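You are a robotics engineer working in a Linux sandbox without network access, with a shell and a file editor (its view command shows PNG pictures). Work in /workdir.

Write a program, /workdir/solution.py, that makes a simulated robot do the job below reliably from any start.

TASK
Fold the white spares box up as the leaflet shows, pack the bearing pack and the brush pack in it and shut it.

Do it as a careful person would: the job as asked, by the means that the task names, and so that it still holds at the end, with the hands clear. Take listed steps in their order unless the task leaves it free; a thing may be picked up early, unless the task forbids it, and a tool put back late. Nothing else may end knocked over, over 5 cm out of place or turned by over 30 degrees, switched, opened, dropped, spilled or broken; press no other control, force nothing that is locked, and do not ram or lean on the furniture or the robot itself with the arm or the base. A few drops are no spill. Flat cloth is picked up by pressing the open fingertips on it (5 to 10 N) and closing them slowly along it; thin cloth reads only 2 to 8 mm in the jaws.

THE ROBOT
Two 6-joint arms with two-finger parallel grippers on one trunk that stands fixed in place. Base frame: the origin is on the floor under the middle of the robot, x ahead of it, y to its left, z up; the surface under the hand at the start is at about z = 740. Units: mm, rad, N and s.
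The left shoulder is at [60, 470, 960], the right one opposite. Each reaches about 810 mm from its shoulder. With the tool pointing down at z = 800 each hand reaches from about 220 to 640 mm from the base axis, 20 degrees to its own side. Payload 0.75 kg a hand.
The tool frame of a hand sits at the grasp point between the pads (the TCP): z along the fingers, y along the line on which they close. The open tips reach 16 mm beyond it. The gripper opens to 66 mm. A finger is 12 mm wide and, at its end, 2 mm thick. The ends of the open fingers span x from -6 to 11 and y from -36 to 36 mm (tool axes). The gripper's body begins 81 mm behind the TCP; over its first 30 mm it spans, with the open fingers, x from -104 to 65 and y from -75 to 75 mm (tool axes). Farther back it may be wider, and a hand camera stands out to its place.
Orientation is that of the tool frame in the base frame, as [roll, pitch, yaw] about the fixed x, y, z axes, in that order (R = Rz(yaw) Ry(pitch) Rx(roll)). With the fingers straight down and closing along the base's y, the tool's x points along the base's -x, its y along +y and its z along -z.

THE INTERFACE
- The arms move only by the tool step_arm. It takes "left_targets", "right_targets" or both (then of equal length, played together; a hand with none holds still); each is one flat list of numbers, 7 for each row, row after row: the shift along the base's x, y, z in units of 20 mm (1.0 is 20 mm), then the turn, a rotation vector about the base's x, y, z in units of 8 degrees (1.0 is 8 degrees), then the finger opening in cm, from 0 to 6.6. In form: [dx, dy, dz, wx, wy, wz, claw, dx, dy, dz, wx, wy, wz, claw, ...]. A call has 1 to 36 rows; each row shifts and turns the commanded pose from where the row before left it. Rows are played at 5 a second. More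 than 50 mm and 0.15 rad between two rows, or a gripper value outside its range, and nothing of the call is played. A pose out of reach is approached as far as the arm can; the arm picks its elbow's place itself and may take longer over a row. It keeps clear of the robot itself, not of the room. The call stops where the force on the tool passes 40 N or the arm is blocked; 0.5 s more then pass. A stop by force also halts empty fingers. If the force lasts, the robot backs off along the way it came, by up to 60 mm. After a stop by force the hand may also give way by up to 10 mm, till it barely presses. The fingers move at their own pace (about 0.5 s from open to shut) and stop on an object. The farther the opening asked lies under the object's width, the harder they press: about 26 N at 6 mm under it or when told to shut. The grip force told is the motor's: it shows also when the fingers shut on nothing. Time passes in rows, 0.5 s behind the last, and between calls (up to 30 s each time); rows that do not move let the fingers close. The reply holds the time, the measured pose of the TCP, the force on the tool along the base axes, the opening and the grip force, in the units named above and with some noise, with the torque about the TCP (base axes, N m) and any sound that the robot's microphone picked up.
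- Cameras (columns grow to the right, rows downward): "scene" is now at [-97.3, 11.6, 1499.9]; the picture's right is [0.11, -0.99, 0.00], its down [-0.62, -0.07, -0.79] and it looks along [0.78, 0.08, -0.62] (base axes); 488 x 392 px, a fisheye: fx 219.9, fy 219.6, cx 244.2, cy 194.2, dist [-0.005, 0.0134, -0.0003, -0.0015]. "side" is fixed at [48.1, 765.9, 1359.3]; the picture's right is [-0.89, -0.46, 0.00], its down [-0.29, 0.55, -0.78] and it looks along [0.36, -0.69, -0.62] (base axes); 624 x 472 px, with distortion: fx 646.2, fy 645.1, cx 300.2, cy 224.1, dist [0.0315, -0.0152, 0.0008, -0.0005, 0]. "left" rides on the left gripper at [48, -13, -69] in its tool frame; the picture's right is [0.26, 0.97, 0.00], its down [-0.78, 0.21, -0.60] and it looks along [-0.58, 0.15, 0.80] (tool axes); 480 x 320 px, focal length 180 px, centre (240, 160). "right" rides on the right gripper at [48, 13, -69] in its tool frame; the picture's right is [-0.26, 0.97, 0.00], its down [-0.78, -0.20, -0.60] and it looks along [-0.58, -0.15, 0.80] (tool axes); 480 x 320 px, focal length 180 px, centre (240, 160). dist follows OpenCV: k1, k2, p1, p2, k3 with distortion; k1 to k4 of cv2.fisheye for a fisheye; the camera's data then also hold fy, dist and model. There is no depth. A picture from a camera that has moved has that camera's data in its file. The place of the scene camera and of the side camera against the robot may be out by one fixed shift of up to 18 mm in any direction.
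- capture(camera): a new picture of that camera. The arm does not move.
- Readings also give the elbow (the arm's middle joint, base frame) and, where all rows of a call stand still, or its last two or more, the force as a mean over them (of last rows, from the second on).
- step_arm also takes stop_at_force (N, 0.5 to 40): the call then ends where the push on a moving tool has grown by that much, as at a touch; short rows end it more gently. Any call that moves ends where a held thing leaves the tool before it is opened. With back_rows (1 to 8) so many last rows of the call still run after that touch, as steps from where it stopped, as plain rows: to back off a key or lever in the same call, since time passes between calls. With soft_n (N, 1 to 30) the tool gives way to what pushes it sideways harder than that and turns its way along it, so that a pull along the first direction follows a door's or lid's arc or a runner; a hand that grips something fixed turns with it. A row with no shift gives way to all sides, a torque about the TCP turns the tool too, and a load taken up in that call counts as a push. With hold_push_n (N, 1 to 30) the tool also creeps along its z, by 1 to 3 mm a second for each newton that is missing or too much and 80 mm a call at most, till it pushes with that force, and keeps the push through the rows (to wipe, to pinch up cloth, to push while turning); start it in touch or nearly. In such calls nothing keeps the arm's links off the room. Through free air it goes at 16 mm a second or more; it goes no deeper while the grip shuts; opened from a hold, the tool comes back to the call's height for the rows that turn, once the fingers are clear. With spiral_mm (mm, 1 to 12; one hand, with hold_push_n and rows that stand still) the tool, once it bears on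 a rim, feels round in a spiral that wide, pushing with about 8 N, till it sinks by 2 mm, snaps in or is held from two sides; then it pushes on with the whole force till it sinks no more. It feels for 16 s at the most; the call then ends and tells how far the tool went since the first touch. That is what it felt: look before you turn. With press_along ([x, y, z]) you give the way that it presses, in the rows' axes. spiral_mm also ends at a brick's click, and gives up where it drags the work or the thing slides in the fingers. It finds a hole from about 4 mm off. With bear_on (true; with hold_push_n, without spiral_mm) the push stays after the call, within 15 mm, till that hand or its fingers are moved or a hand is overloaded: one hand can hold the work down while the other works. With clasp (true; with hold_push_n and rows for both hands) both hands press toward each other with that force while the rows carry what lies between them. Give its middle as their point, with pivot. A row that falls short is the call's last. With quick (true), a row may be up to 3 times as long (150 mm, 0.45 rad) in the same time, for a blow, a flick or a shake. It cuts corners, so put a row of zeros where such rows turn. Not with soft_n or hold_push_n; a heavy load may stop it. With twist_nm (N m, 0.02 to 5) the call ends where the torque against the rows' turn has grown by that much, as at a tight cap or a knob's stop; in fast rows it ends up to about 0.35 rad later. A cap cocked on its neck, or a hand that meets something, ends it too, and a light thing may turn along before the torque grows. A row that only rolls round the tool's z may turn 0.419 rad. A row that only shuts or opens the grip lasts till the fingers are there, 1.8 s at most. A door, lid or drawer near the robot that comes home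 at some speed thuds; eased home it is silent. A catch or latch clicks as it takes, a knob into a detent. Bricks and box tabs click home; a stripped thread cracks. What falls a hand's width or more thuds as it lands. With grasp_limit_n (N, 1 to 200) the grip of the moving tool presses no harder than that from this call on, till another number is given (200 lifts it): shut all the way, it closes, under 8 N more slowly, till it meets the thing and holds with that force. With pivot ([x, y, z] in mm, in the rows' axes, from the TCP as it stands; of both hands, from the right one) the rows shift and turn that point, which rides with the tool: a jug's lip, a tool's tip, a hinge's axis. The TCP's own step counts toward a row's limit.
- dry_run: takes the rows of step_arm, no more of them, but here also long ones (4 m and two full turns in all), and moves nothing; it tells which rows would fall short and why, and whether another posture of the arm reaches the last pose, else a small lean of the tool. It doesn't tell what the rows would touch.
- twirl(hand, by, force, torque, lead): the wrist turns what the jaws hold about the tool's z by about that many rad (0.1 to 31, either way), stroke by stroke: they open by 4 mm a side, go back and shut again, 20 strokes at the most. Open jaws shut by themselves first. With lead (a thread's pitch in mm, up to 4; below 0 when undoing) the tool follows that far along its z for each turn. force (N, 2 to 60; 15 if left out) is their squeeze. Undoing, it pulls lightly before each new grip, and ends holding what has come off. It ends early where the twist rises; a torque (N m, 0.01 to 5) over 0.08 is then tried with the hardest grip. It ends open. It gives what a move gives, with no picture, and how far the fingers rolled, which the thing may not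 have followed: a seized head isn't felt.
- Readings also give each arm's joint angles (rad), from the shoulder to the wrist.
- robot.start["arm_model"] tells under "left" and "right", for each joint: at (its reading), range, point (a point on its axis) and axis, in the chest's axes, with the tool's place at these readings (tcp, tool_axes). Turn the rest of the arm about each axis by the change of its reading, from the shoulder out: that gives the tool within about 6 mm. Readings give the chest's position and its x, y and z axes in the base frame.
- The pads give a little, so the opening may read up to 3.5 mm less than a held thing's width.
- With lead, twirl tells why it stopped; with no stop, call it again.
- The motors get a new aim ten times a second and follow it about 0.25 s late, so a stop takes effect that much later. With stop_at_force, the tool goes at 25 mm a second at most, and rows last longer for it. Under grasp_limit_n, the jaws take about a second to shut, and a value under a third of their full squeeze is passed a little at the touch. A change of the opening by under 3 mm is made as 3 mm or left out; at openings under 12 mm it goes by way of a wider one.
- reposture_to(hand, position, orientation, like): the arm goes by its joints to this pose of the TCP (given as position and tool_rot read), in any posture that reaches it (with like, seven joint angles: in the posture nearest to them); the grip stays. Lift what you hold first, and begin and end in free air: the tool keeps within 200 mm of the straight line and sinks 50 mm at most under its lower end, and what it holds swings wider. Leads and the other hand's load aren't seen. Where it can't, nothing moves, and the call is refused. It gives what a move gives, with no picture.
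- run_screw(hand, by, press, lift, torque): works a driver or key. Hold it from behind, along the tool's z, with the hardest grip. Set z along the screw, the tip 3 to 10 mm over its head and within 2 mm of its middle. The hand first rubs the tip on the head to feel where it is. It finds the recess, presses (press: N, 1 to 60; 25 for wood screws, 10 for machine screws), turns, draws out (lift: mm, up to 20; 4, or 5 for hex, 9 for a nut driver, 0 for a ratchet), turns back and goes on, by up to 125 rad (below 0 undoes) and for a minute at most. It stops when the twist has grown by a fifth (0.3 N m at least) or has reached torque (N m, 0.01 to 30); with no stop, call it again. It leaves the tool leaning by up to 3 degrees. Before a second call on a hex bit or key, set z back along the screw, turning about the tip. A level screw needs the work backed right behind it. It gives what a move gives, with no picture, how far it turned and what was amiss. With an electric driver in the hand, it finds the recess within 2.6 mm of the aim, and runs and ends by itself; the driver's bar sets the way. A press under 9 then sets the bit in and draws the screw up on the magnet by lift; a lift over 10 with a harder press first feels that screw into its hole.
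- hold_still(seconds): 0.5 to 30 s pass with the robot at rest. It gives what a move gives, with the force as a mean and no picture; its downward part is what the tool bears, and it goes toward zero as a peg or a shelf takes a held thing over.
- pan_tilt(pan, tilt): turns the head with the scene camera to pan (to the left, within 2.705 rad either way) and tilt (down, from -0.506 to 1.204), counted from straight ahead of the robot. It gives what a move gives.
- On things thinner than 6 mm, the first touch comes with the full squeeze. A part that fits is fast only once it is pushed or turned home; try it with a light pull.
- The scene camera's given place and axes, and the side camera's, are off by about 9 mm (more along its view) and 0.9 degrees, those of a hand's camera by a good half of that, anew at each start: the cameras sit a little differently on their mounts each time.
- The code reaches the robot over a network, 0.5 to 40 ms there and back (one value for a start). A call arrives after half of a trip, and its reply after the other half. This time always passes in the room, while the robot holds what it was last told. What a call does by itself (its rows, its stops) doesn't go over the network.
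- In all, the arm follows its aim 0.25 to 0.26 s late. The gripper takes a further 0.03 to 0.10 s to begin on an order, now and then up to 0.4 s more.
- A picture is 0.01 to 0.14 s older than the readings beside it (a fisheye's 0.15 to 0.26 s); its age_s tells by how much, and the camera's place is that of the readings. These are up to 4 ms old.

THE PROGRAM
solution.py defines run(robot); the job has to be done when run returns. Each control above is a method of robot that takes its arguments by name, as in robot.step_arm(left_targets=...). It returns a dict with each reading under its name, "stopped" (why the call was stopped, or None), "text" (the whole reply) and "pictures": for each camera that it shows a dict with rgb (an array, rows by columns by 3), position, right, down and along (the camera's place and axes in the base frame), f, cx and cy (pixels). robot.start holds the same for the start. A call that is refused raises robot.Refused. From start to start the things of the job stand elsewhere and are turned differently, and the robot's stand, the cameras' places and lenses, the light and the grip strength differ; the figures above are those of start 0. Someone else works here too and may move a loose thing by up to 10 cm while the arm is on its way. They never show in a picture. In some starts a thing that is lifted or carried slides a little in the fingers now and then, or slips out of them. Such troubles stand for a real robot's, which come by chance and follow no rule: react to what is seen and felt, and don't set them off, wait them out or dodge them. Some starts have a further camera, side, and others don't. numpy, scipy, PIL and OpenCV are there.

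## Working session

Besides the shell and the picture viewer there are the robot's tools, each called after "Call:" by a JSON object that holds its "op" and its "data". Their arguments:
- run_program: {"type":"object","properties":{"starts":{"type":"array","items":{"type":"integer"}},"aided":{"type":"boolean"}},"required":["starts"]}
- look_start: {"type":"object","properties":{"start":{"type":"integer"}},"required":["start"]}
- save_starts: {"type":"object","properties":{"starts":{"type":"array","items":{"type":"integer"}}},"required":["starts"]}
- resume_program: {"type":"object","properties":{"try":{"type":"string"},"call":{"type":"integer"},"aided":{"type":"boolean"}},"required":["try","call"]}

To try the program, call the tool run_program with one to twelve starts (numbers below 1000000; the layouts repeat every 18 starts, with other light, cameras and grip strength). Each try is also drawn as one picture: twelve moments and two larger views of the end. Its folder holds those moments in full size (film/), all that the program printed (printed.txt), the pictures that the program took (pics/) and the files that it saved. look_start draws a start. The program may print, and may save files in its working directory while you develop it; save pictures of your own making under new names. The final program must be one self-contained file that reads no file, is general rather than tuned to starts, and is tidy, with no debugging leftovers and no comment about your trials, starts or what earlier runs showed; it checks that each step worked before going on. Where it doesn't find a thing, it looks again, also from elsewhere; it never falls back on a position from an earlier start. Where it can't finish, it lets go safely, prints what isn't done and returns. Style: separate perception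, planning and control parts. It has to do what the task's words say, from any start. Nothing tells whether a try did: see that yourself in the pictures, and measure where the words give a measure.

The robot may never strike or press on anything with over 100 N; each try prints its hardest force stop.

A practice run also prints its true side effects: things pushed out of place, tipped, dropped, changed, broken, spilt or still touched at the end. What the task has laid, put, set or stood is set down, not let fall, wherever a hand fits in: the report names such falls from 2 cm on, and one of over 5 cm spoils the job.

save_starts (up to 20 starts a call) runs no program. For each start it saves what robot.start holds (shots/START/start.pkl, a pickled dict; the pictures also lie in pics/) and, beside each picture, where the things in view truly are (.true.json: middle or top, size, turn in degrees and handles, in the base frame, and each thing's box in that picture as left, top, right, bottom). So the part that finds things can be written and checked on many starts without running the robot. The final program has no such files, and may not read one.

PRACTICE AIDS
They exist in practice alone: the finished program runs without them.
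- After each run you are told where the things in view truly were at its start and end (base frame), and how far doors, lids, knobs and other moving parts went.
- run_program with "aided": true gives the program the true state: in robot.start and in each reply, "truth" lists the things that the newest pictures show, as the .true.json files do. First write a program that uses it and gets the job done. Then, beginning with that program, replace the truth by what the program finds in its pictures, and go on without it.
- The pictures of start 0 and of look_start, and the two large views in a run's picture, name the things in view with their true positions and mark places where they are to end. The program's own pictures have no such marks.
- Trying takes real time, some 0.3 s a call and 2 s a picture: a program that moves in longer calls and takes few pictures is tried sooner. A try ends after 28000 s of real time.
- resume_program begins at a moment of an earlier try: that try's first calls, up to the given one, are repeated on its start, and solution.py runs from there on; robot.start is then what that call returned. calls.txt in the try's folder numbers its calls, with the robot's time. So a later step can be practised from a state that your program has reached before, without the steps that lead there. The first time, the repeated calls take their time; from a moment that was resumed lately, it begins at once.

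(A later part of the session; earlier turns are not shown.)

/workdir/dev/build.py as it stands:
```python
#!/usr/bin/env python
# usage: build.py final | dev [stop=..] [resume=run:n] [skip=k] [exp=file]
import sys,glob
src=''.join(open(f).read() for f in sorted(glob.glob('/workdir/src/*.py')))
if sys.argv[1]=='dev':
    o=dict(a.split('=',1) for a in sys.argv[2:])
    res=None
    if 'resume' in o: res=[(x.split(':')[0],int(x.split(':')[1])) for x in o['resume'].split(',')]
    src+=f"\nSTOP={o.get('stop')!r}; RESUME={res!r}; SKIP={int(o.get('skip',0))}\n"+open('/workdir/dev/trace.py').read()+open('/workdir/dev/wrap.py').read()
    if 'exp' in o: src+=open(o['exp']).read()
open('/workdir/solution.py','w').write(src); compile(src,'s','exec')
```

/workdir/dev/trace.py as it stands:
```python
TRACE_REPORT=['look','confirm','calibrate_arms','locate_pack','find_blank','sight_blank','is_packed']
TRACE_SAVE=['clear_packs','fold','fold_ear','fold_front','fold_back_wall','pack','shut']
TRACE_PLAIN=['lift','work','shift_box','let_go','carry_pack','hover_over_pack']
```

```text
truly, at the end (base frame, mm): white spares box middle [390.0, -26.0, 741.0], turned 0.0 degrees; bearing pack middle [390.0, -47.0, 751.0], turned 1.0 degrees; white spares box inside top [390.0, -25.0, 743.0], turned 0.0 degrees; brush pack middle [390.0, 10.0, 751.0], turned 0.0 degrees; white spares box wall top middle [391.0, -105.0, 797.0], turned to 88.9 degrees (shut 90.0, open 0.0); white spares box left front ear middle [339.0, -105.0, 769.0], turned to 89.6 degrees (shut 90.0, open 0.0); white spares box front wall middle [391.0, -108.0, 769.0], turned to 89.5 degrees (shut 90.0, open 0.0); white spares box inner wall middle [391.0, -101.0, 769.0], turned to 90.3 degrees (shut 90.0, open 0.0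); white spares box lid flap middle [391.0, -96.0, 768.0], turned to 85.7 degrees (shut 90.0, open 0.0); white spares box right front ear middle [443.0, -105.0, 769.0], turned to 89.6 degrees (shut 90.0, open 0.0); white spares box left back ear middle [338.0, 52.0, 769.0], turned to 89.5 degrees (shut 90.0, open 0.0); white spares box back wall middle [390.0, 56.0, 769.0], turned to 87.8 degrees (shut 90.0, open 0.0); white spares box right back ear middle [442.0, 52.0, 769.0], turned to 89.5 degrees (shut 90.0, open 0.0); white spares box left side middle [309.0, -27.0, 769.0], turned to 90.1 degrees (shut 90.0, open 0.0); white spares box left lid wing middle [315.0, -22.0, 773.0], turned to 93.9 degrees (shut 90.0, open 0.0); white spares box lid middle [390.0, -19.0, 794.0], turned to 94.1 degrees (shut 90.0, open 0.0)
truly, parts that move: white spares box back wall turns from 90 (shut) to 0 (open) degrees: -0 at the start, -1.8 to 90.5 on the way, 87.8 at the end; white spares box left back ear turns from 90 (shut) to 0 (open) degrees: 0 at the start, -22.9 to 151.5 on the way, 89.5 at the end; white spares box left side turns from 90 (shut) to 0 (open) degrees: 0 at the start, 0 to 144.5 on the way, 90.1 at the end; white spares box lid turns from 90 (shut) to 0 (open) degrees: 0 at the start, -0.6 to 94.6 on the way, 94.1 at the end; white spares box right back ear turns from 90 (shut) to 0 (open) degrees: 0 at the start, -15.7 to 153.7 on the way, 89.5 at the end; white spares box right side turns from 90 (shut) to 0 (open) degrees: 0 at the start, 0 to 142.1 on the way, 89.7 at the end; white spares box left lid wing turns from 90 (shut) to 0 (open) degrees: 0 at the start, 0 to 159 on the way, 93.9 at the end; white spares box front wall turns from 90 (shut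) to 0 (open) degrees: -0 at the start, -0.2 to 90.5 on the way, 89.5 at the end
The box is folded, packed and shut.

start 114: the program ran to its end; ended at 1653 s after 793 calls; force stops 0; side effects: none; picture: runs/052_start114/film.png
truly, at the start (base frame, mm): white spares box middle [321.0, 182.0, 741.0], turned 12.0 degrees; bearing pack middle [273.0, -161.0, 748.0], turned 5.0 degrees; white spares box inside top [321.0, 183.0, 743.0], turned 12.0 degrees; brush pack middle [328.0, -88.0, 748.0], turned 12.0 degrees; white spares box front wall middle [344.0, 75.0, 741.0], turned to -0.0 degrees (shut 90.0, open 0.0); white spares box wall top middle [351.0, 45.0, 741.0], turned to -0.0 degrees (shut 90.0, open 0.0); white spares box left side middle [214.0, 158.0, 741.0], turned to -0.0 degrees (shut 90.0, open 0.0); white spares box left front ear middle [237.0, 53.0, 741.0], turned to -0.0 degrees (shut 90.0, open 0.0); white spares box right side middle [428.0, 205.0, 741.0], turned to -0.0 degrees (shut 90.0, open 0.0); white spares box inner wall middle [357.0, 15.0, 741.0], turned to -0.0 degrees (shut 90.0, open 0.0); white spares box right front ear middle [450.0, 99.0, 741.0], turned to -0.0 degrees (shut 90.0, open 0.0); white spares box back wall middle [298.0, 288.0, 741.0], turned to -0.0 degrees (shut 90.0, open 0.0); white spares box left back ear middle [192.0, 264.0, 741.0], turned to 0.0 degrees (shut 90.0, open 0.0); white spares box right back ear middle [405.0, 310.0, 741.0], turned to 0.0 degrees (shut 90.0, open 0.0); white spares box lid middle [276.0, 390.0, 741.0], turned to -0.0 degrees (shut 90.0, open 0.0); white spares box left lid wing middle [179.0, 372.0, 741.0], turned to 0.0 degrees (shut 90.0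, open 0.0)
truly, at the end (base frame, mm): white spares box middle [379.0, -7.0, 741.0], turned 1.0 degrees; bearing pack middle [378.0, -30.0, 751.0], turned 2.0 degrees; white spares box inside top [379.0, -6.0, 743.0], turned 1.0 degrees; brush pack middle [376.0, 28.0, 751.0], turned 1.0 degrees; white spares box wall top middle [380.0, -86.0, 797.0], turned to 82.2 degrees (shut 90.0, open 0.0); white spares box left front ear middle [328.0, -87.0, 769.0], turned to 89.6 degrees (shut 90.0, open 0.0); white spares box front wall middle [380.0, -89.0, 769.0], turned to 89.5 degrees (shut 90.0, open 0.0); white spares box left back ear middle [325.0, 70.0, 769.0], turned to 89.5 degrees (shut 90.0, open 0.0); white spares box inner wall middle [380.0, -82.0, 770.0], turned to 97.0 degrees (shut 90.0, open 0.0); white spares box back wall middle [378.0, 75.0, 769.0], turned to 87.8 degrees (shut 90.0, open 0.0); white spares box lid flap middle [380.0, -77.0, 767.0], turned to 85.2 degrees (shut 90.0, open 0.0); white spares box right front ear middle [432.0, -85.0, 769.0], turned to 89.6 degrees (shut 90.0, open 0.0); white spares box right back ear middle [430.0, 72.0, 769.0], turned to 89.5 degrees (shut 90.0, open 0.0); leaflet middle [687.0, 264.0, 873.0], turned -73.0 degrees
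truly, parts that move: white spares box front wall turns from 90 (shut) to 0 (open) degrees: -0 at the start, -0.2 to 90.5 on the way, 89.5 at the end; white spares box wall top turns from 90 (shut) to 0 (open) degrees: -0 at the start, -0.1 to 83.6 on the way, 82.2 at the end; white spares box left side turns from 90 (shut) to 0 (open) degrees: -0 at the start, -0 to 140.9 on the way, 89.7 at the end; white spares box left front ear turns from 90 (shut) to 0 (open) degrees: -0 at the start, -12.7 to 149.7 on the way, 89.6 at the end; white spares box right side turns from 90 (shut) to 0 (open) degrees: -0 at the start, -0 to 141.4 on the way, 89.7 at the end; white spares box inner wall turns from 90 (shut) to 0 (open) degrees: -0 at the start, -0 to 124.6 on the way, 97 at the end; white spares box right front ear turns from 90 (shut) to 0 (open) degrees: -0 at the start, -13.9 to 148.6 on the way, 89.6 at the end; white spares box back wall turns from 90 (shut) to 0 (open) degrees: -0 at the start, -1.8 to 90.5 on the way, 87.8 at the end
The box is folded, packed and shut.

start 115: the program ran to its end; ended at 1176 s after 584 calls; force stops 0; side effects: none; picture: runs/052_start115/film.png
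truly, at the start (base frame, mm): white spares box middle [476.0, 82.0, 741.0], turned 12.0 degrees; bearing pack middle [326.0, -228.0, 748.0], turned 3.0 degrees; white spares box inside top [475.0, 83.0, 743.0], turned 12.0 degrees; brush pack middle [459.0, -205.0, 748.0], turned 6.0 degrees; white spares box left back ear middle [346.0, 164.0, 741.0], turned to 0.0 degrees (shut 90.0, open 0.0); white spares box left side middle [369.0, 59.0, 741.0], turned to -0.0 degrees (shut 90.0, open 0.0); white spares box left front ear middle [392.0, -46.0, 741.0], turned to -0.0 degrees (shut 90.0, open 0.0); white spares box back wall middle [453.0, 189.0, 741.0], turned to -0.0 degrees (shut 90.0, open 0.0); white spares box left lid wing middle [334.0, 273.0, 741.0], turned to 0.0 degrees (shut 90.0, open 0.0); white spares box inner wall middle [512.0, -85.0, 741.0], turned to -0.0 degrees (shut 90.0, open 0.0); white spares box wall top middle [506.0, -55.0, 741.0], turned to -0.0 degrees (shut 90.0, open 0.0); white spares box lid middle [430.0, 290.0, 741.0], turned to 0.0 degrees (shut 90.0, open 0.0); white spares box front wall middle [499.0, -25.0, 741.0], turned to -0.0 degrees (shut 90.0, open 0.0); white spares box right back ear middle [559.0, 210.0, 741.0], turned to 0.0 degrees (shut 90.0, open 0.0); white spares box right side middle [582.0, 105.0, 741.0], turned to -0.0 degrees (shut 90.0, open 0.0); white spares box right lid wing middle [526.0, 314.0, 741.0], turned to 0.0 degrees (shut 90.0, open 0.0)
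truly, at the end (base frame, mm): white spares box middle [385.0, -24.0, 741.0], turned 1.0 degrees; bearing pack middle [384.0, -46.0, 751.0], turned 2.0 degrees; white spares box inside top [385.0, -22.0, 743.0], turned 1.0 degrees; brush pack middle [382.0, 15.0, 751.0], turned 2.0 degrees; white spares box wall top middle [387.0, -103.0, 797.0], turned to 89.6 degrees (shut 90.0, open 0.0); white spares box left front ear middle [334.0, -104.0, 769.0], turned to 89.6 degrees (shut 90.0, open 0.0); white spares box front wall middle [387.0, -106.0, 769.0], turned to 89.5 degrees (shut 90.0, open 0.0); white spares box inner wall middle [387.0, -99.0, 769.0], turned to 89.7 degrees (shut 90.0, open 0.0); white spares box lid flap middle [387.0, -94.0, 768.0], turned to 85.6 degrees (shut 90.0, open 0.0); white spares box right front ear middle [439.0, -101.0, 769.0], turned to 89.6 degrees (shut 90.0, open 0.0); white spares box left back ear middle [331.0, 53.0, 769.0], turned to 89.5 degrees (shut 90.0, open 0.0); white spares box back wall middle [383.0, 58.0, 769.0], turned to 87.8 degrees (shut 90.0, open 0.0); white spares box right back ear middle [436.0, 55.0, 769.0], turned to 89.5 degrees (shut 90.0, open 0.0); white spares box left side middle [303.0, -26.0, 769.0], turned to 89.7 degrees (shut 90.0, open 0.0); white spares box left lid wing middle [310.0, -21.0, 773.0], turned to 96.0 degrees (shut 90.0, open 0.0); white spares box lid middle [385.0, -17.0, 794.0], turned to 94.2 degrees (shut 90.0, open 0.0)
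truly, parts that move: white spares box left back ear turns from 90 (shut) to 0 (open) degrees: 0 at the start, -22.1 to 150.7 on the way, 89.5 at the end; white spares box left side turns from 90 (shut) to 0 (open) degrees: -0 at the start, -0 to 144.8 on the way, 89.7 at the end; white spares box left front ear turns from 90 (shut) to 0 (open) degrees: -0 at the start, -22.1 to 149.8 on the way, 89.6 at the end; white spares box back wall turns from 90 (shut) to 0 (open) degrees: -0 at the start, -2 to 90.5 on the way, 87.8 at the end; white spares box left lid wing turns from 90 (shut) to 0 (open) degrees: 0 at the start, 0 to 161.7 on the way, 96 at the end; white spares box inner wall turns from 90 (shut) to 0 (open) degrees: -0 at the start, -0 to 129.8 on the way, 89.7 at the end; white spares box wall top turns from 90 (shut) to 0 (open) degrees: -0 at the start, -0 to 91.5 on the way, 89.6 at the end; white spares box lid turns from 90 (shut) to 0 (open) degrees: 0 at the start, -0.7 to 94.2 on the way, 94.2 at the end
The box is folded, packed and shut.

start 116: the program ran to its end; ended at 1380 s after 653 calls; force stops 0; side effects: none; picture: runs/052_start116/film.png
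truly, at the start (base frame, mm): white spares box middle [402.0, 132.0, 741.0], turned -1.0 degrees; bearing pack middle [306.0, -244.0, 748.0], turned -44.0 degrees; white spares box inside top [402.0, 133.0, 743.0], turned -1.0 degrees; brush pack middle [502.0, -156.0, 748.0], turned 35.0 degrees; white spares box left side middle [293.0, 134.0, 741.0], turned to -0.0 degrees (shut 90.0, open 0.0); white spares box left front ear middle [290.0, 27.0, 741.0], turned to -0.0 degrees (shut 90.0, open 0.0); white spares box inner wall middle [398.0, -39.0, 741.0], turned to -0.0 degrees (shut 90.0, open 0.0); white spares box front wall middle [399.0, 23.0, 741.0], turned to -0.0 degrees (shut 90.0, open 0.0); white spares box left back ear middle [296.0, 242.0, 741.0], turned to 0.0 degrees (shut 90.0, open 0.0); white spares box back wall middle [405.0, 241.0, 741.0], turned to -0.0 degrees (shut 90.0, open 0.0); white spares box wall top middle [399.0, -8.0, 741.0], turned to -0.0 degrees (shut 90.0, open 0.0); white spares box right side middle [511.0, 129.0, 741.0], turned to -0.0 degrees (shut 90.0, open 0.0); white spares box right front ear middle [508.0, 22.0, 741.0], turned to -0.0 degrees (shut 90.0, open 0.0); white spares box right back ear middle [514.0, 237.0, 741.0], turned to 0.0 degrees (shut 90.0, open 0.0); white spares box left lid wing middle [309.0, 351.0, 741.0], turned to 0.0 degrees (shut 90.0, open 0.0); white spares box lid middle [407.0, 345.0, 741.0], turned to 0.0 degrees (shut 90.0, open 0.0)
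truly, at the end (base frame, mm): white spares box middle [386.0, -17.0, 741.0], turned -1.0 degrees; bearing pack middle [387.0, -38.0, 751.0], turned 1.0 degrees; white spares box inside top [386.0, -16.0, 743.0], turned -1.0 degrees; brush pack middle [387.0, 18.0, 751.0], turned -1.0 degrees; white spares box wall top middle [384.0, -96.0, 797.0], turned to 88.8 degrees (shut 90.0, open 0.0); white spares box left front ear middle [332.0, -95.0, 769.0], turned to 89.6 degrees (shut 90.0, open 0.0); white spares box front wall middle [384.0, -99.0, 769.0], turned to 89.5 degrees (shut 90.0, open 0.0); white spares box inner wall middle [384.0, -92.0, 769.0], turned to 90.5 degrees (shut 90.0, open 0.0); white spares box lid flap middle [385.0, -88.0, 767.0], turned to 85.5 degrees (shut 90.0, open 0.0); white spares box left back ear middle [335.0, 62.0, 769.0], turned to 89.5 degrees (shut 90.0, open 0.0); white spares box right front ear middle [437.0, -97.0, 769.0], turned to 89.6 degrees (shut 90.0, open 0.0); white spares box back wall middle [387.0, 65.0, 769.0], turned to 88.1 degrees (shut 90.0, open 0.0); white spares box right back ear middle [439.0, 60.0, 769.0], turned to 89.7 degrees (shut 90.0, open 0.0)
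truly, parts that move: white spares box left side turns from 90 (shut) to 0 (open) degrees: -0 at the start, -0 to 141.9 on the way, 89.7 at the end; white spares box left front ear turns from 90 (shut) to 0 (open) degrees: -0 at the start, -15 to 154.8 on the way, 89.6 at the end; white spares box inner wall turns from 90 (shut) to 0 (open) degrees: -0 at the start, -0 to 137.5 on the way, 90.5 at the end; white spares box front wall turns from 90 (shut) to 0 (open) degrees: -0 at the start, -0.2 to 90.5 on the way, 89.5 at the end; white spares box left back ear turns from 90 (shut) to 0 (open) degrees: 0 at the start, -14.9 to 149.7 on the way, 89.5 at the end; white spares box back wall turns from 90 (shut) to 0 (open) degrees: -0 at the start, -2.7 to 90.5 on the way, 88.1 at the end; white spares box wall top turns from 90 (shut) to 0 (open) degrees: -0 at the start, -0 to 90.8 on the way, 88.8 at the end; white spares box right side turns from 90 (shut) to 0 (open) degrees: -0 at the start, -0 to 143.2 on the way, 89.7 at the end
The box is folded, packed and shut.

start 117: the program ran to its end; ended at 1207 s after 583 calls; force stops 0; side effects: none; picture: runs/052_start117/film.png
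truly, at the start (base frame, mm): white spares box middle [375.0, 45.0, 741.0], turned -5.0 degrees; bearing pack middle [303.0, -211.0, 748.0], turned 33.0 degrees; white spares box inside top [375.0, 47.0, 743.0], turned -5.0 degrees; brush pack middle [505.0, -218.0, 748.0], turned 4.0 degrees; white spares box left side middle [267.0, 56.0, 741.0], turned to -0.0 degrees (shut 90.0, open 0.0); white spares box left back ear middle [277.0, 163.0, 741.0], turned to 0.0 degrees (shut 90.0, open 0.0); white spares box left front ear middle [256.0, -51.0, 741.0], turned to -0.0 degrees (shut 90.0, open 0.0); white spares box inner wall middle [359.0, -124.0, 741.0], turned to -0.0 degrees (shut 90.0, open 0.0); white spares box back wall middle [386.0, 154.0, 741.0], turned to -0.0 degrees (shut 90.0, open 0.0); white spares box front wall middle [365.0, -63.0, 741.0], turned to -0.0 degrees (shut 90.0, open 0.0); white spares box right front ear middle [473.0, -72.0, 741.0], turned to -0.0 degrees (shut 90.0, open 0.0); white spares box wall top middle [362.0, -94.0, 741.0], turned to -0.0 degrees (shut 90.0, open 0.0); white spares box right side middle [484.0, 35.0, 741.0], turned to -0.0 degrees (shut 90.0, open 0.0); white spares box left lid wing middle [298.0, 270.0, 741.0], turned to 0.0 degrees (shut 90.0, open 0.0); white spares box lid middle [396.0, 258.0, 741.0], turned to 0.0 degrees (shut 90.0, open 0.0); white spares box right back ear middle [494.0, 142.0, 741.0], turned to 0.0 degrees (shut 90.0, open 0.0)
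truly, at the end (base frame, mm): white spares box middle [389.0, -27.0, 741.0], turned 0.0 degrees; bearing pack middle [388.0, -49.0, 751.0], turned 0.0 degrees; white spares box inside top [389.0, -25.0, 743.0], turned 0.0 degrees; brush pack middle [387.0, 9.0, 751.0], turned 0.0 degrees; white spares box wall top middle [388.0, -106.0, 797.0], turned to 87.3 degrees (shut 90.0, open 0.0); white spares box left front ear middle [336.0, -105.0, 769.0], turned to 89.6 degrees (shut 90.0, open 0.0); white spares box front wall middle [388.0, -109.0, 769.0], turned to 89.5 degrees (shut 90.0, open 0.0); white spares box inner wall middle [388.0, -102.0, 770.0], turned to 91.9 degrees (shut 90.0, open 0.0); white spares box lid flap middle [389.0, -97.0, 768.0], turned to 85.6 degrees (shut 90.0, open 0.0); white spares box right front ear middle [441.0, -106.0, 769.0], turned to 89.6 degrees (shut 90.0, open 0.0); white spares box left back ear middle [337.0, 51.0, 769.0], turned to 89.7 degrees (shut 90.0, open 0.0); white spares box back wall middle [389.0, 55.0, 769.0], turned to 87.9 degrees (shut 90.0, open 0.0); white spares box left side middle [307.0, -27.0, 769.0], turned to 89.7 degrees (shut 90.0, open 0.0); white spares box lid middle [389.0, -20.0, 794.0], turned to 94.2 degrees (shut 90.0, open 0.0); white spares box left lid wing middle [313.0, -22.0, 772.0], turned to 91.8 degrees (shut 90.0, open 0.0); white spares box right back ear middle [442.0, 51.0, 769.0], turned to 89.6 degrees (shut 90.0, open 0.0)
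truly, parts that move: white spares box left side turns from 90 (shut) to 0 (open) degrees: -0 at the start, -0 to 145.1 on the way, 89.7 at the end; white spares box left back ear turns from 90 (shut) to 0 (open) degrees: 0 at the start, -24.5 to 152.1 on the way, 89.7 at the end; white spares box left front ear turns from 90 (shut) to 0 (open) degrees: -0 at the start, -24.5 to 149.7 on the way, 89.6 at the end; white spares box inner wall turns from 90 (shut) to 0 (open) degrees: -0 at the start, -0 to 134.9 on the way, 91.9 at the end; white spares box back wall turns from 90 (shut) to 0 (open) degrees: -0 at the start, -2 to 90.5 on the way, 87.9 at the end; white spares box front wall turns from 90 (shut) to 0 (open) degrees: -0 at the start, -0.2 to 90.5 on the way, 89.5 at the end; white spares box right front ear turns from 90 (shut) to 0 (open) degrees: -0 at the start, -19.8 to 149 on the way, 89.6 at the end; white spares box wall top turns from 90 (shut) to 0 (open) degrees: -0 at the start, -0.1 to 89 on the way, 87.3 at the end
The box is folded, packed and shut.

start 118: the program ran to its end; ended at 1327 s after 639 calls; force stops 0; side effects: none; picture: runs/052_start118/film.png
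truly, at the start (base frame, mm): white spares box middle [417.0, 134.0, 741.0], turned -23.0 degrees; bearing pack middle [373.0, -210.0, 748.0], turned -40.0 degrees; white spares box inside top [417.0, 136.0, 743.0], turned -23.0 degrees; brush pack middle [493.0, -236.0, 748.0], turned 5.0 degrees; white spares box left front ear middle [274.0, 78.0, 741.0], turned to -0.0 degrees (shut 90.0, open 0.0); white spares box left side middle [316.0, 177.0, 741.0], turned to -0.0 degrees (shut 90.0, open 0.0); white spares box front wall middle [374.0, 33.0, 741.0], turned to -0.0 degrees (shut 90.0, open 0.0); white spares box wall top middle [362.0, 5.0, 741.0], turned to -0.0 degrees (shut 90.0, open 0.0); white spares box inner wall middle [350.0, -23.0, 741.0], turned to -0.0 degrees (shut 90.0, open 0.0); white spares box left back ear middle [358.0, 276.0, 741.0], turned to 0.0 degrees (shut 90.0, open 0.0); white spares box back wall middle [459.0, 235.0, 741.0], turned to -0.0 degrees (shut 90.0, open 0.0); white spares box right front ear middle [475.0, -8.0, 741.0], turned to -0.0 degrees (shut 90.0, open 0.0); white spares box right side middle [517.0, 91.0, 741.0], turned to -0.0 degrees (shut 90.0, open 0.0); white spares box left lid wing middle [411.0, 372.0, 741.0], turned to 0.0 degrees (shut 90.0, open 0.0); white spares box right back ear middle [559.0, 191.0, 741.0], turned to 0.0 degrees (shut 90.0, open 0.0)
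truly, at the end (base frame, mm): white spares box middle [383.0, -32.0, 741.0], turned 0.0 degrees; bearing pack middle [382.0, -54.0, 751.0], turned -1.0 degrees; white spares box inside top [383.0, -31.0, 743.0], turned 0.0 degrees; brush pack middle [377.0, 6.0, 751.0], turned 0.0 degrees; white spares box wall top middle [383.0, -111.0, 796.0], turned to 92.6 degrees (shut 90.0, open 0.0); white spares box left front ear middle [331.0, -110.0, 769.0], turned to 89.6 degrees (shut 90.0, open 0.0); white spares box front wall middle [383.0, -114.0, 769.0], turned to 89.5 degrees (shut 90.0, open 0.0); white spares box inner wall middle [383.0, -107.0, 769.0], turned to 86.6 degrees (shut 90.0, open 0.0); white spares box lid flap middle [383.0, -102.0, 770.0], turned to 86.3 degrees (shut 90.0, open 0.0); white spares box right front ear middle [435.0, -111.0, 769.0], turned to 89.6 degrees (shut 90.0, open 0.0); white spares box left back ear middle [332.0, 46.0, 769.0], turned to 90.1 degrees (shut 90.0, open 0.0); white spares box back wall middle [384.0, 50.0, 769.0], turned to 87.8 degrees (shut 90.0, open 0.0); white spares box left side middle [302.0, -32.0, 769.0], turned to 89.7 degrees (shut 90.0, open 0.0); white spares box left lid wing middle [308.0, -28.0, 773.0], turned to 92.9 degrees (shut 90.0, open 0.0); white spares box lid middle [384.0, -25.0, 795.0], turned to 93.5 degrees (shut 90.0, open 0.0); white spares box right back ear middle [436.0, 46.0, 769.0], turned to 89.7 degrees (shut 90.0, open 0.0)
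truly, parts that move: white spares box left front ear turns from 90 (shut) to 0 (open) degrees: -0 at the start, -20.4 to 147.7 on the way, 89.6 at the end; white spares box left side turns from 90 (shut) to 0 (open) degrees: -0 at the start, -0 to 143.6 on the way, 89.7 at the end; white spares box front wall turns from 90 (shut) to 0 (open) degrees: -0 at the start, -0.2 to 90.5 on the way, 89.5 at the end; white spares box wall top turns from 90 (shut) to 0 (open) degrees: -0 at the start, -0.1 to 94.8 on the way, 92.6 at the end; white spares box inner wall turns from 90 (shut) to 0 (open) degrees: -0 at the start, -0 to 129 on the way, 86.6 at the end; white spares box left back ear turns from 90 (shut) to 0 (open) degrees: 0 at the start, -20.4 to 151.8 on the way, 90.1 at the end; white spares box back wall turns from 90 (shut) to 0 (open) degrees: -0 at the start, -2 to 90.5 on the way, 87.8 at the end; white spares box right front ear turns from 90 (shut) to 0 (open) degrees: -0 at the start, -18.9 to 150.5 on the way, 89.6 at the end
The box is folded, packed and shut.

start 119: the program ran to its end; ended at 1243 s after 604 calls; force stops 0; side effects: none; picture: runs/052_start119/film.png
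truly, at the start (base frame, mm): white spares box middle [442.0, 63.0, 741.0], turned -8.0 degrees; bearing pack middle [268.0, -186.0, 748.0], turned 13.0 degrees; white spares box inside top [442.0, 64.0, 743.0], turned -8.0 degrees; brush pack middle [393.0, -234.0, 748.0], turned -9.0 degrees; white spares box left side middle [334.0, 78.0, 741.0], turned to -0.0 degrees (shut 90.0, open 0.0); white spares box left back ear middle [350.0, 185.0, 741.0], turned to 0.0 degrees (shut 90.0, open 0.0); white spares box left front ear middle [319.0, -28.0, 741.0], turned to -0.0 degrees (shut 90.0, open 0.0); white spares box back wall middle [458.0, 171.0, 741.0], turned to -0.0 degrees (shut 90.0, open 0.0); white spares box front wall middle [426.0, -46.0, 741.0], turned to -0.0 degrees (shut 90.0, open 0.0); white spares box wall top middle [422.0, -76.0, 741.0], turned to -0.0 degrees (shut 90.0, open 0.0); white spares box inner wall middle [417.0, -106.0, 741.0], turned to -0.0 degrees (shut 90.0, open 0.0); white spares box right side middle [550.0, 47.0, 741.0], turned to -0.0 degrees (shut 90.0, open 0.0); white spares box left lid wing middle [376.0, 291.0, 741.0], turned to 0.0 degrees (shut 90.0, open 0.0); white spares box lid middle [473.0, 274.0, 741.0], turned to 0.0 degrees (shut 90.0, open 0.0); white spares box right back ear middle [566.0, 153.0, 741.0], turned to 0.0 degrees (shut 90.0, open 0.0); white spares box right front ear middle [534.0, -60.0, 741.0], turned to -0.0 degrees (shut 90.0, open 0.0)
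truly, at the end (base frame, mm): white spares box middle [388.0, -15.0, 741.0], turned 0.0 degrees; bearing pack middle [389.0, -37.0, 751.0], turned 2.0 degrees; white spares box inside top [388.0, -14.0, 743.0], turned 0.0 degrees; brush pack middle [388.0, 23.0, 751.0], turned 0.0 degrees; white spares box wall top middle [389.0, -94.0, 797.0], turned to 89.3 degrees (shut 90.0, open 0.0); white spares box left front ear middle [337.0, -94.0, 769.0], turned to 89.6 degrees (shut 90.0, open 0.0); white spares box front wall middle [389.0, -97.0, 769.0], turned to 89.5 degrees (shut 90.0, open 0.0); white spares box inner wall middle [389.0, -90.0, 769.0], turned to 89.9 degrees (shut 90.0, open 0.0); white spares box lid flap middle [389.0, -86.0, 768.0], turned to 85.7 degrees (shut 90.0, open 0.0); white spares box right front ear middle [441.0, -93.0, 769.0], turned to 89.6 degrees (shut 90.0, open 0.0); white spares box left back ear middle [335.0, 63.0, 769.0], turned to 89.5 degrees (shut 90.0, open 0.0); white spares box back wall middle [388.0, 67.0, 769.0], turned to 87.8 degrees (shut 90.0, open 0.0); white spares box right back ear middle [440.0, 63.0, 769.0], turned to 89.5 degrees (shut 90.0, open 0.0)
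truly, parts that move: white spares box left side turns from 90 (shut) to 0 (open) degrees: -0 at the start, -0 to 142.6 on the way, 89.7 at the end; white spares box left back ear turns from 90 (shut) to 0 (open) degrees: 0 at the start, -17.2 to 152.4 on the way, 89.5 at the end; white spares box left front ear turns from 90 (shut) to 0 (open) degrees: -0 at the start, -17.3 to 149.3 on the way, 89.6 at the end; white spares box back wall turns from 90 (shut) to 0 (open) degrees: -0 at the start, -1.8 to 90.5 on the way, 87.8 at the end; white spares box front wall turns from 90 (shut) to 0 (open) degrees: -0 at the start, -0.2 to 90.5 on the way, 89.5 at the end; white spares box wall top turns from 90 (shut) to 0 (open) degrees: -0 at the start, -0 to 91.2 on the way, 89.3 at the end; white spares box inner wall turns from 90 (shut) to 0 (open) degrees: -0 at the start, -0 to 133.4 on the way, 89.9 at the end; white spares box right side turns from 90 (shut) to 0 (open) degrees: -0 at the start, -0 to 144.3 on the way, 89.7 at the end
The box is folded, packed and shut.
```

```bash
cd /workdir; ls runs/052_start114 runs/052_start114/film; python -c "
import cv2;print(cv2.imread('runs/052_start114/film.png').shape)"
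```

```text
runs/052_start114:
calls.txt
film
film.png
pics
printed.txt
solution.py

runs/052_start114/film:
00_0s.png
01_75s.png
02_162s.png
03_342s.png
04_502s.png
05_667s.png
06_943s.png
07_1060s.png
08_1312s.png
09_1444s.png
10_1535s.png
11_1653s.png
(1000, 1280, 3)
```

View /workdir/runs/052_start114/film.png

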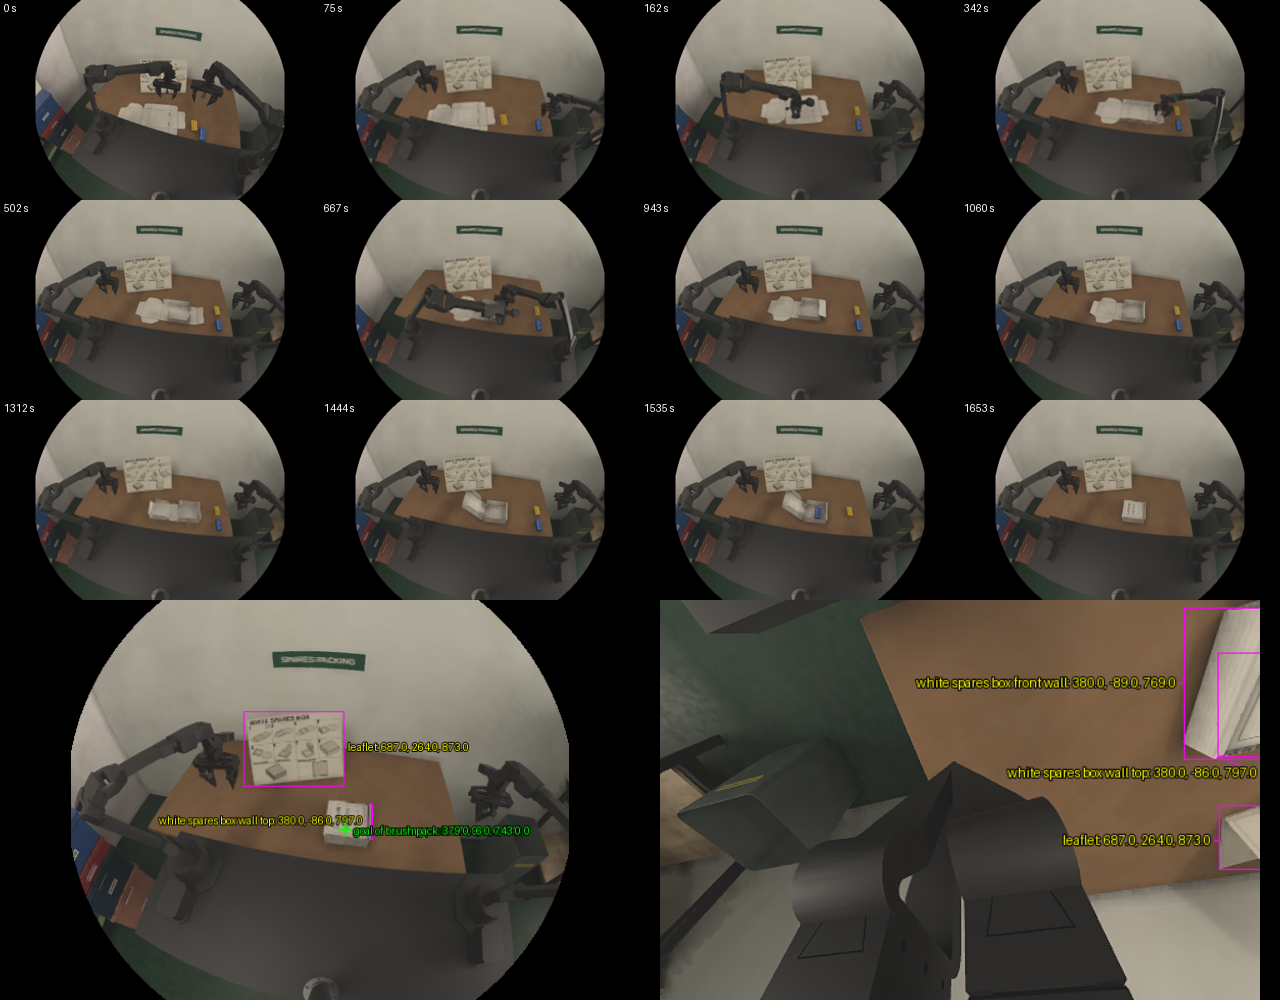

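```bash
cd /workdir && head -3 runs/052_start114/calls.txt | cut -c1-300; for s in $(seq 108 119); do echo "== $s"; grep -n -i -e click -e stopped -e thud -e crack runs/052_start$s/calls.txt | cut -c1-200; done; python - <<'E'
import cv2,glob,numpy as np
ims=[]
for s in range(108,120):
    f=sorted(g for g in glob.glob(f'/workdir/runs/052_start{s}/pics/*.png') if 'left' in g or 'right' in g)
    f=sorted(f,key=lambda g:int(g.split('/')[-1].split('_')[0]))[-1]
    im=cv2.imread(f)[:230]; im=np.clip(255*(im/np.percentile(im,99.5))**0.9,0,255).astype(np.uint8); cv2.putText(im,str(s),(5,20),0,0.7,(0,255,255),2); ims.append(im)
cv2.imwrite('/workdir/tmp/m.png',np.vstack([np.hstack(ims[i:i+3]) for i in range(0,12,3)]))
E
```

```text
1 3.0 s step_arm
2 4.1 s pan_tilt
3 4.1 s capture
== 108
== 109
== 110
== 111
== 112
== 113
== 114
== 115
== 116
== 117
== 118
== 119
```

View /workdir/tmp/m.png

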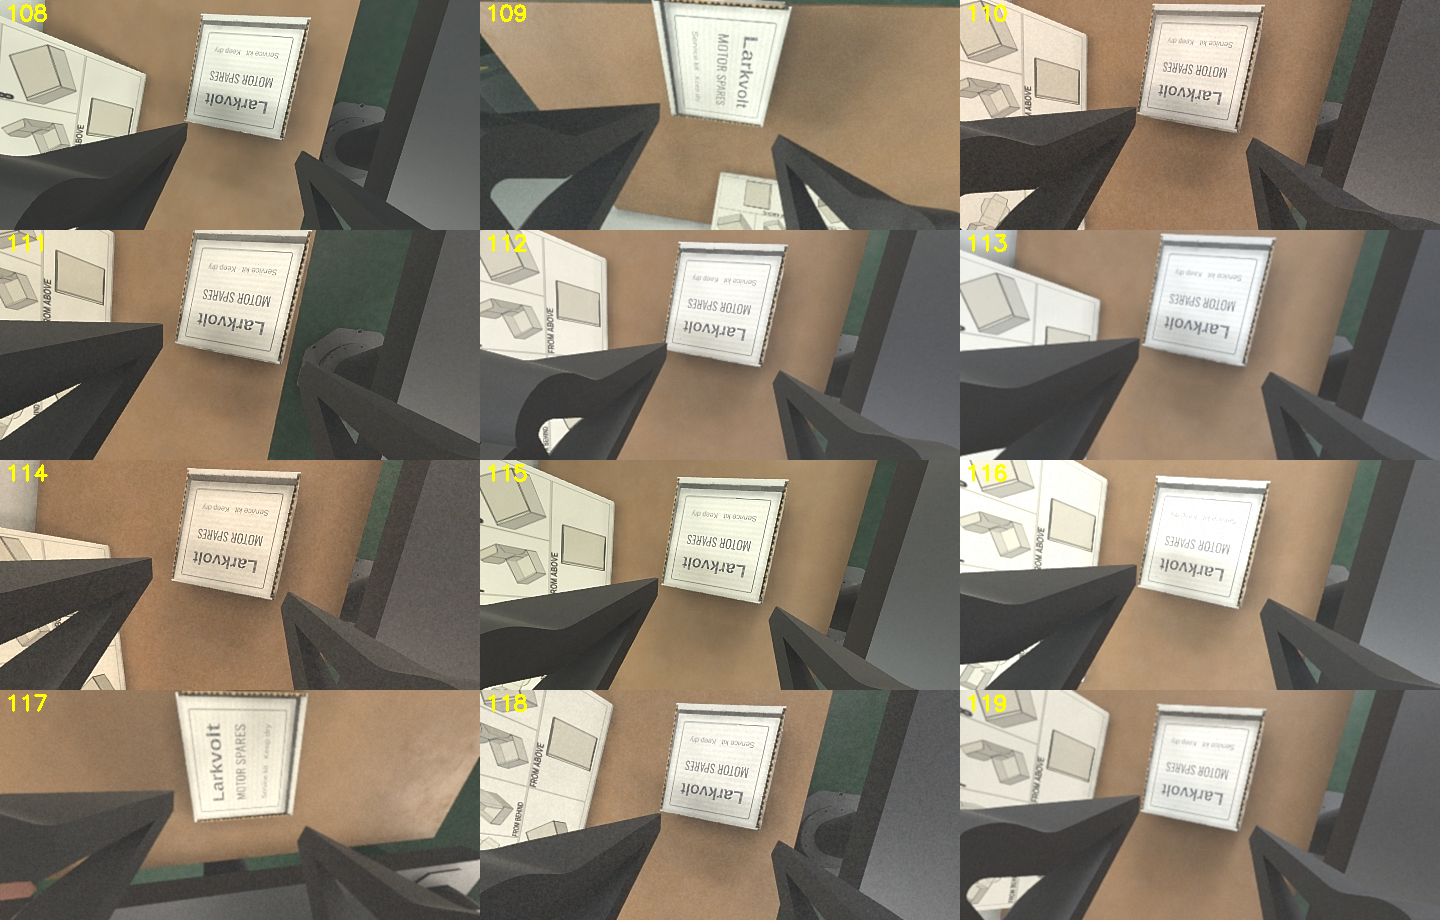

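```bash
cd /workdir && python dev/build.py dev
```

```text
(no output)
```

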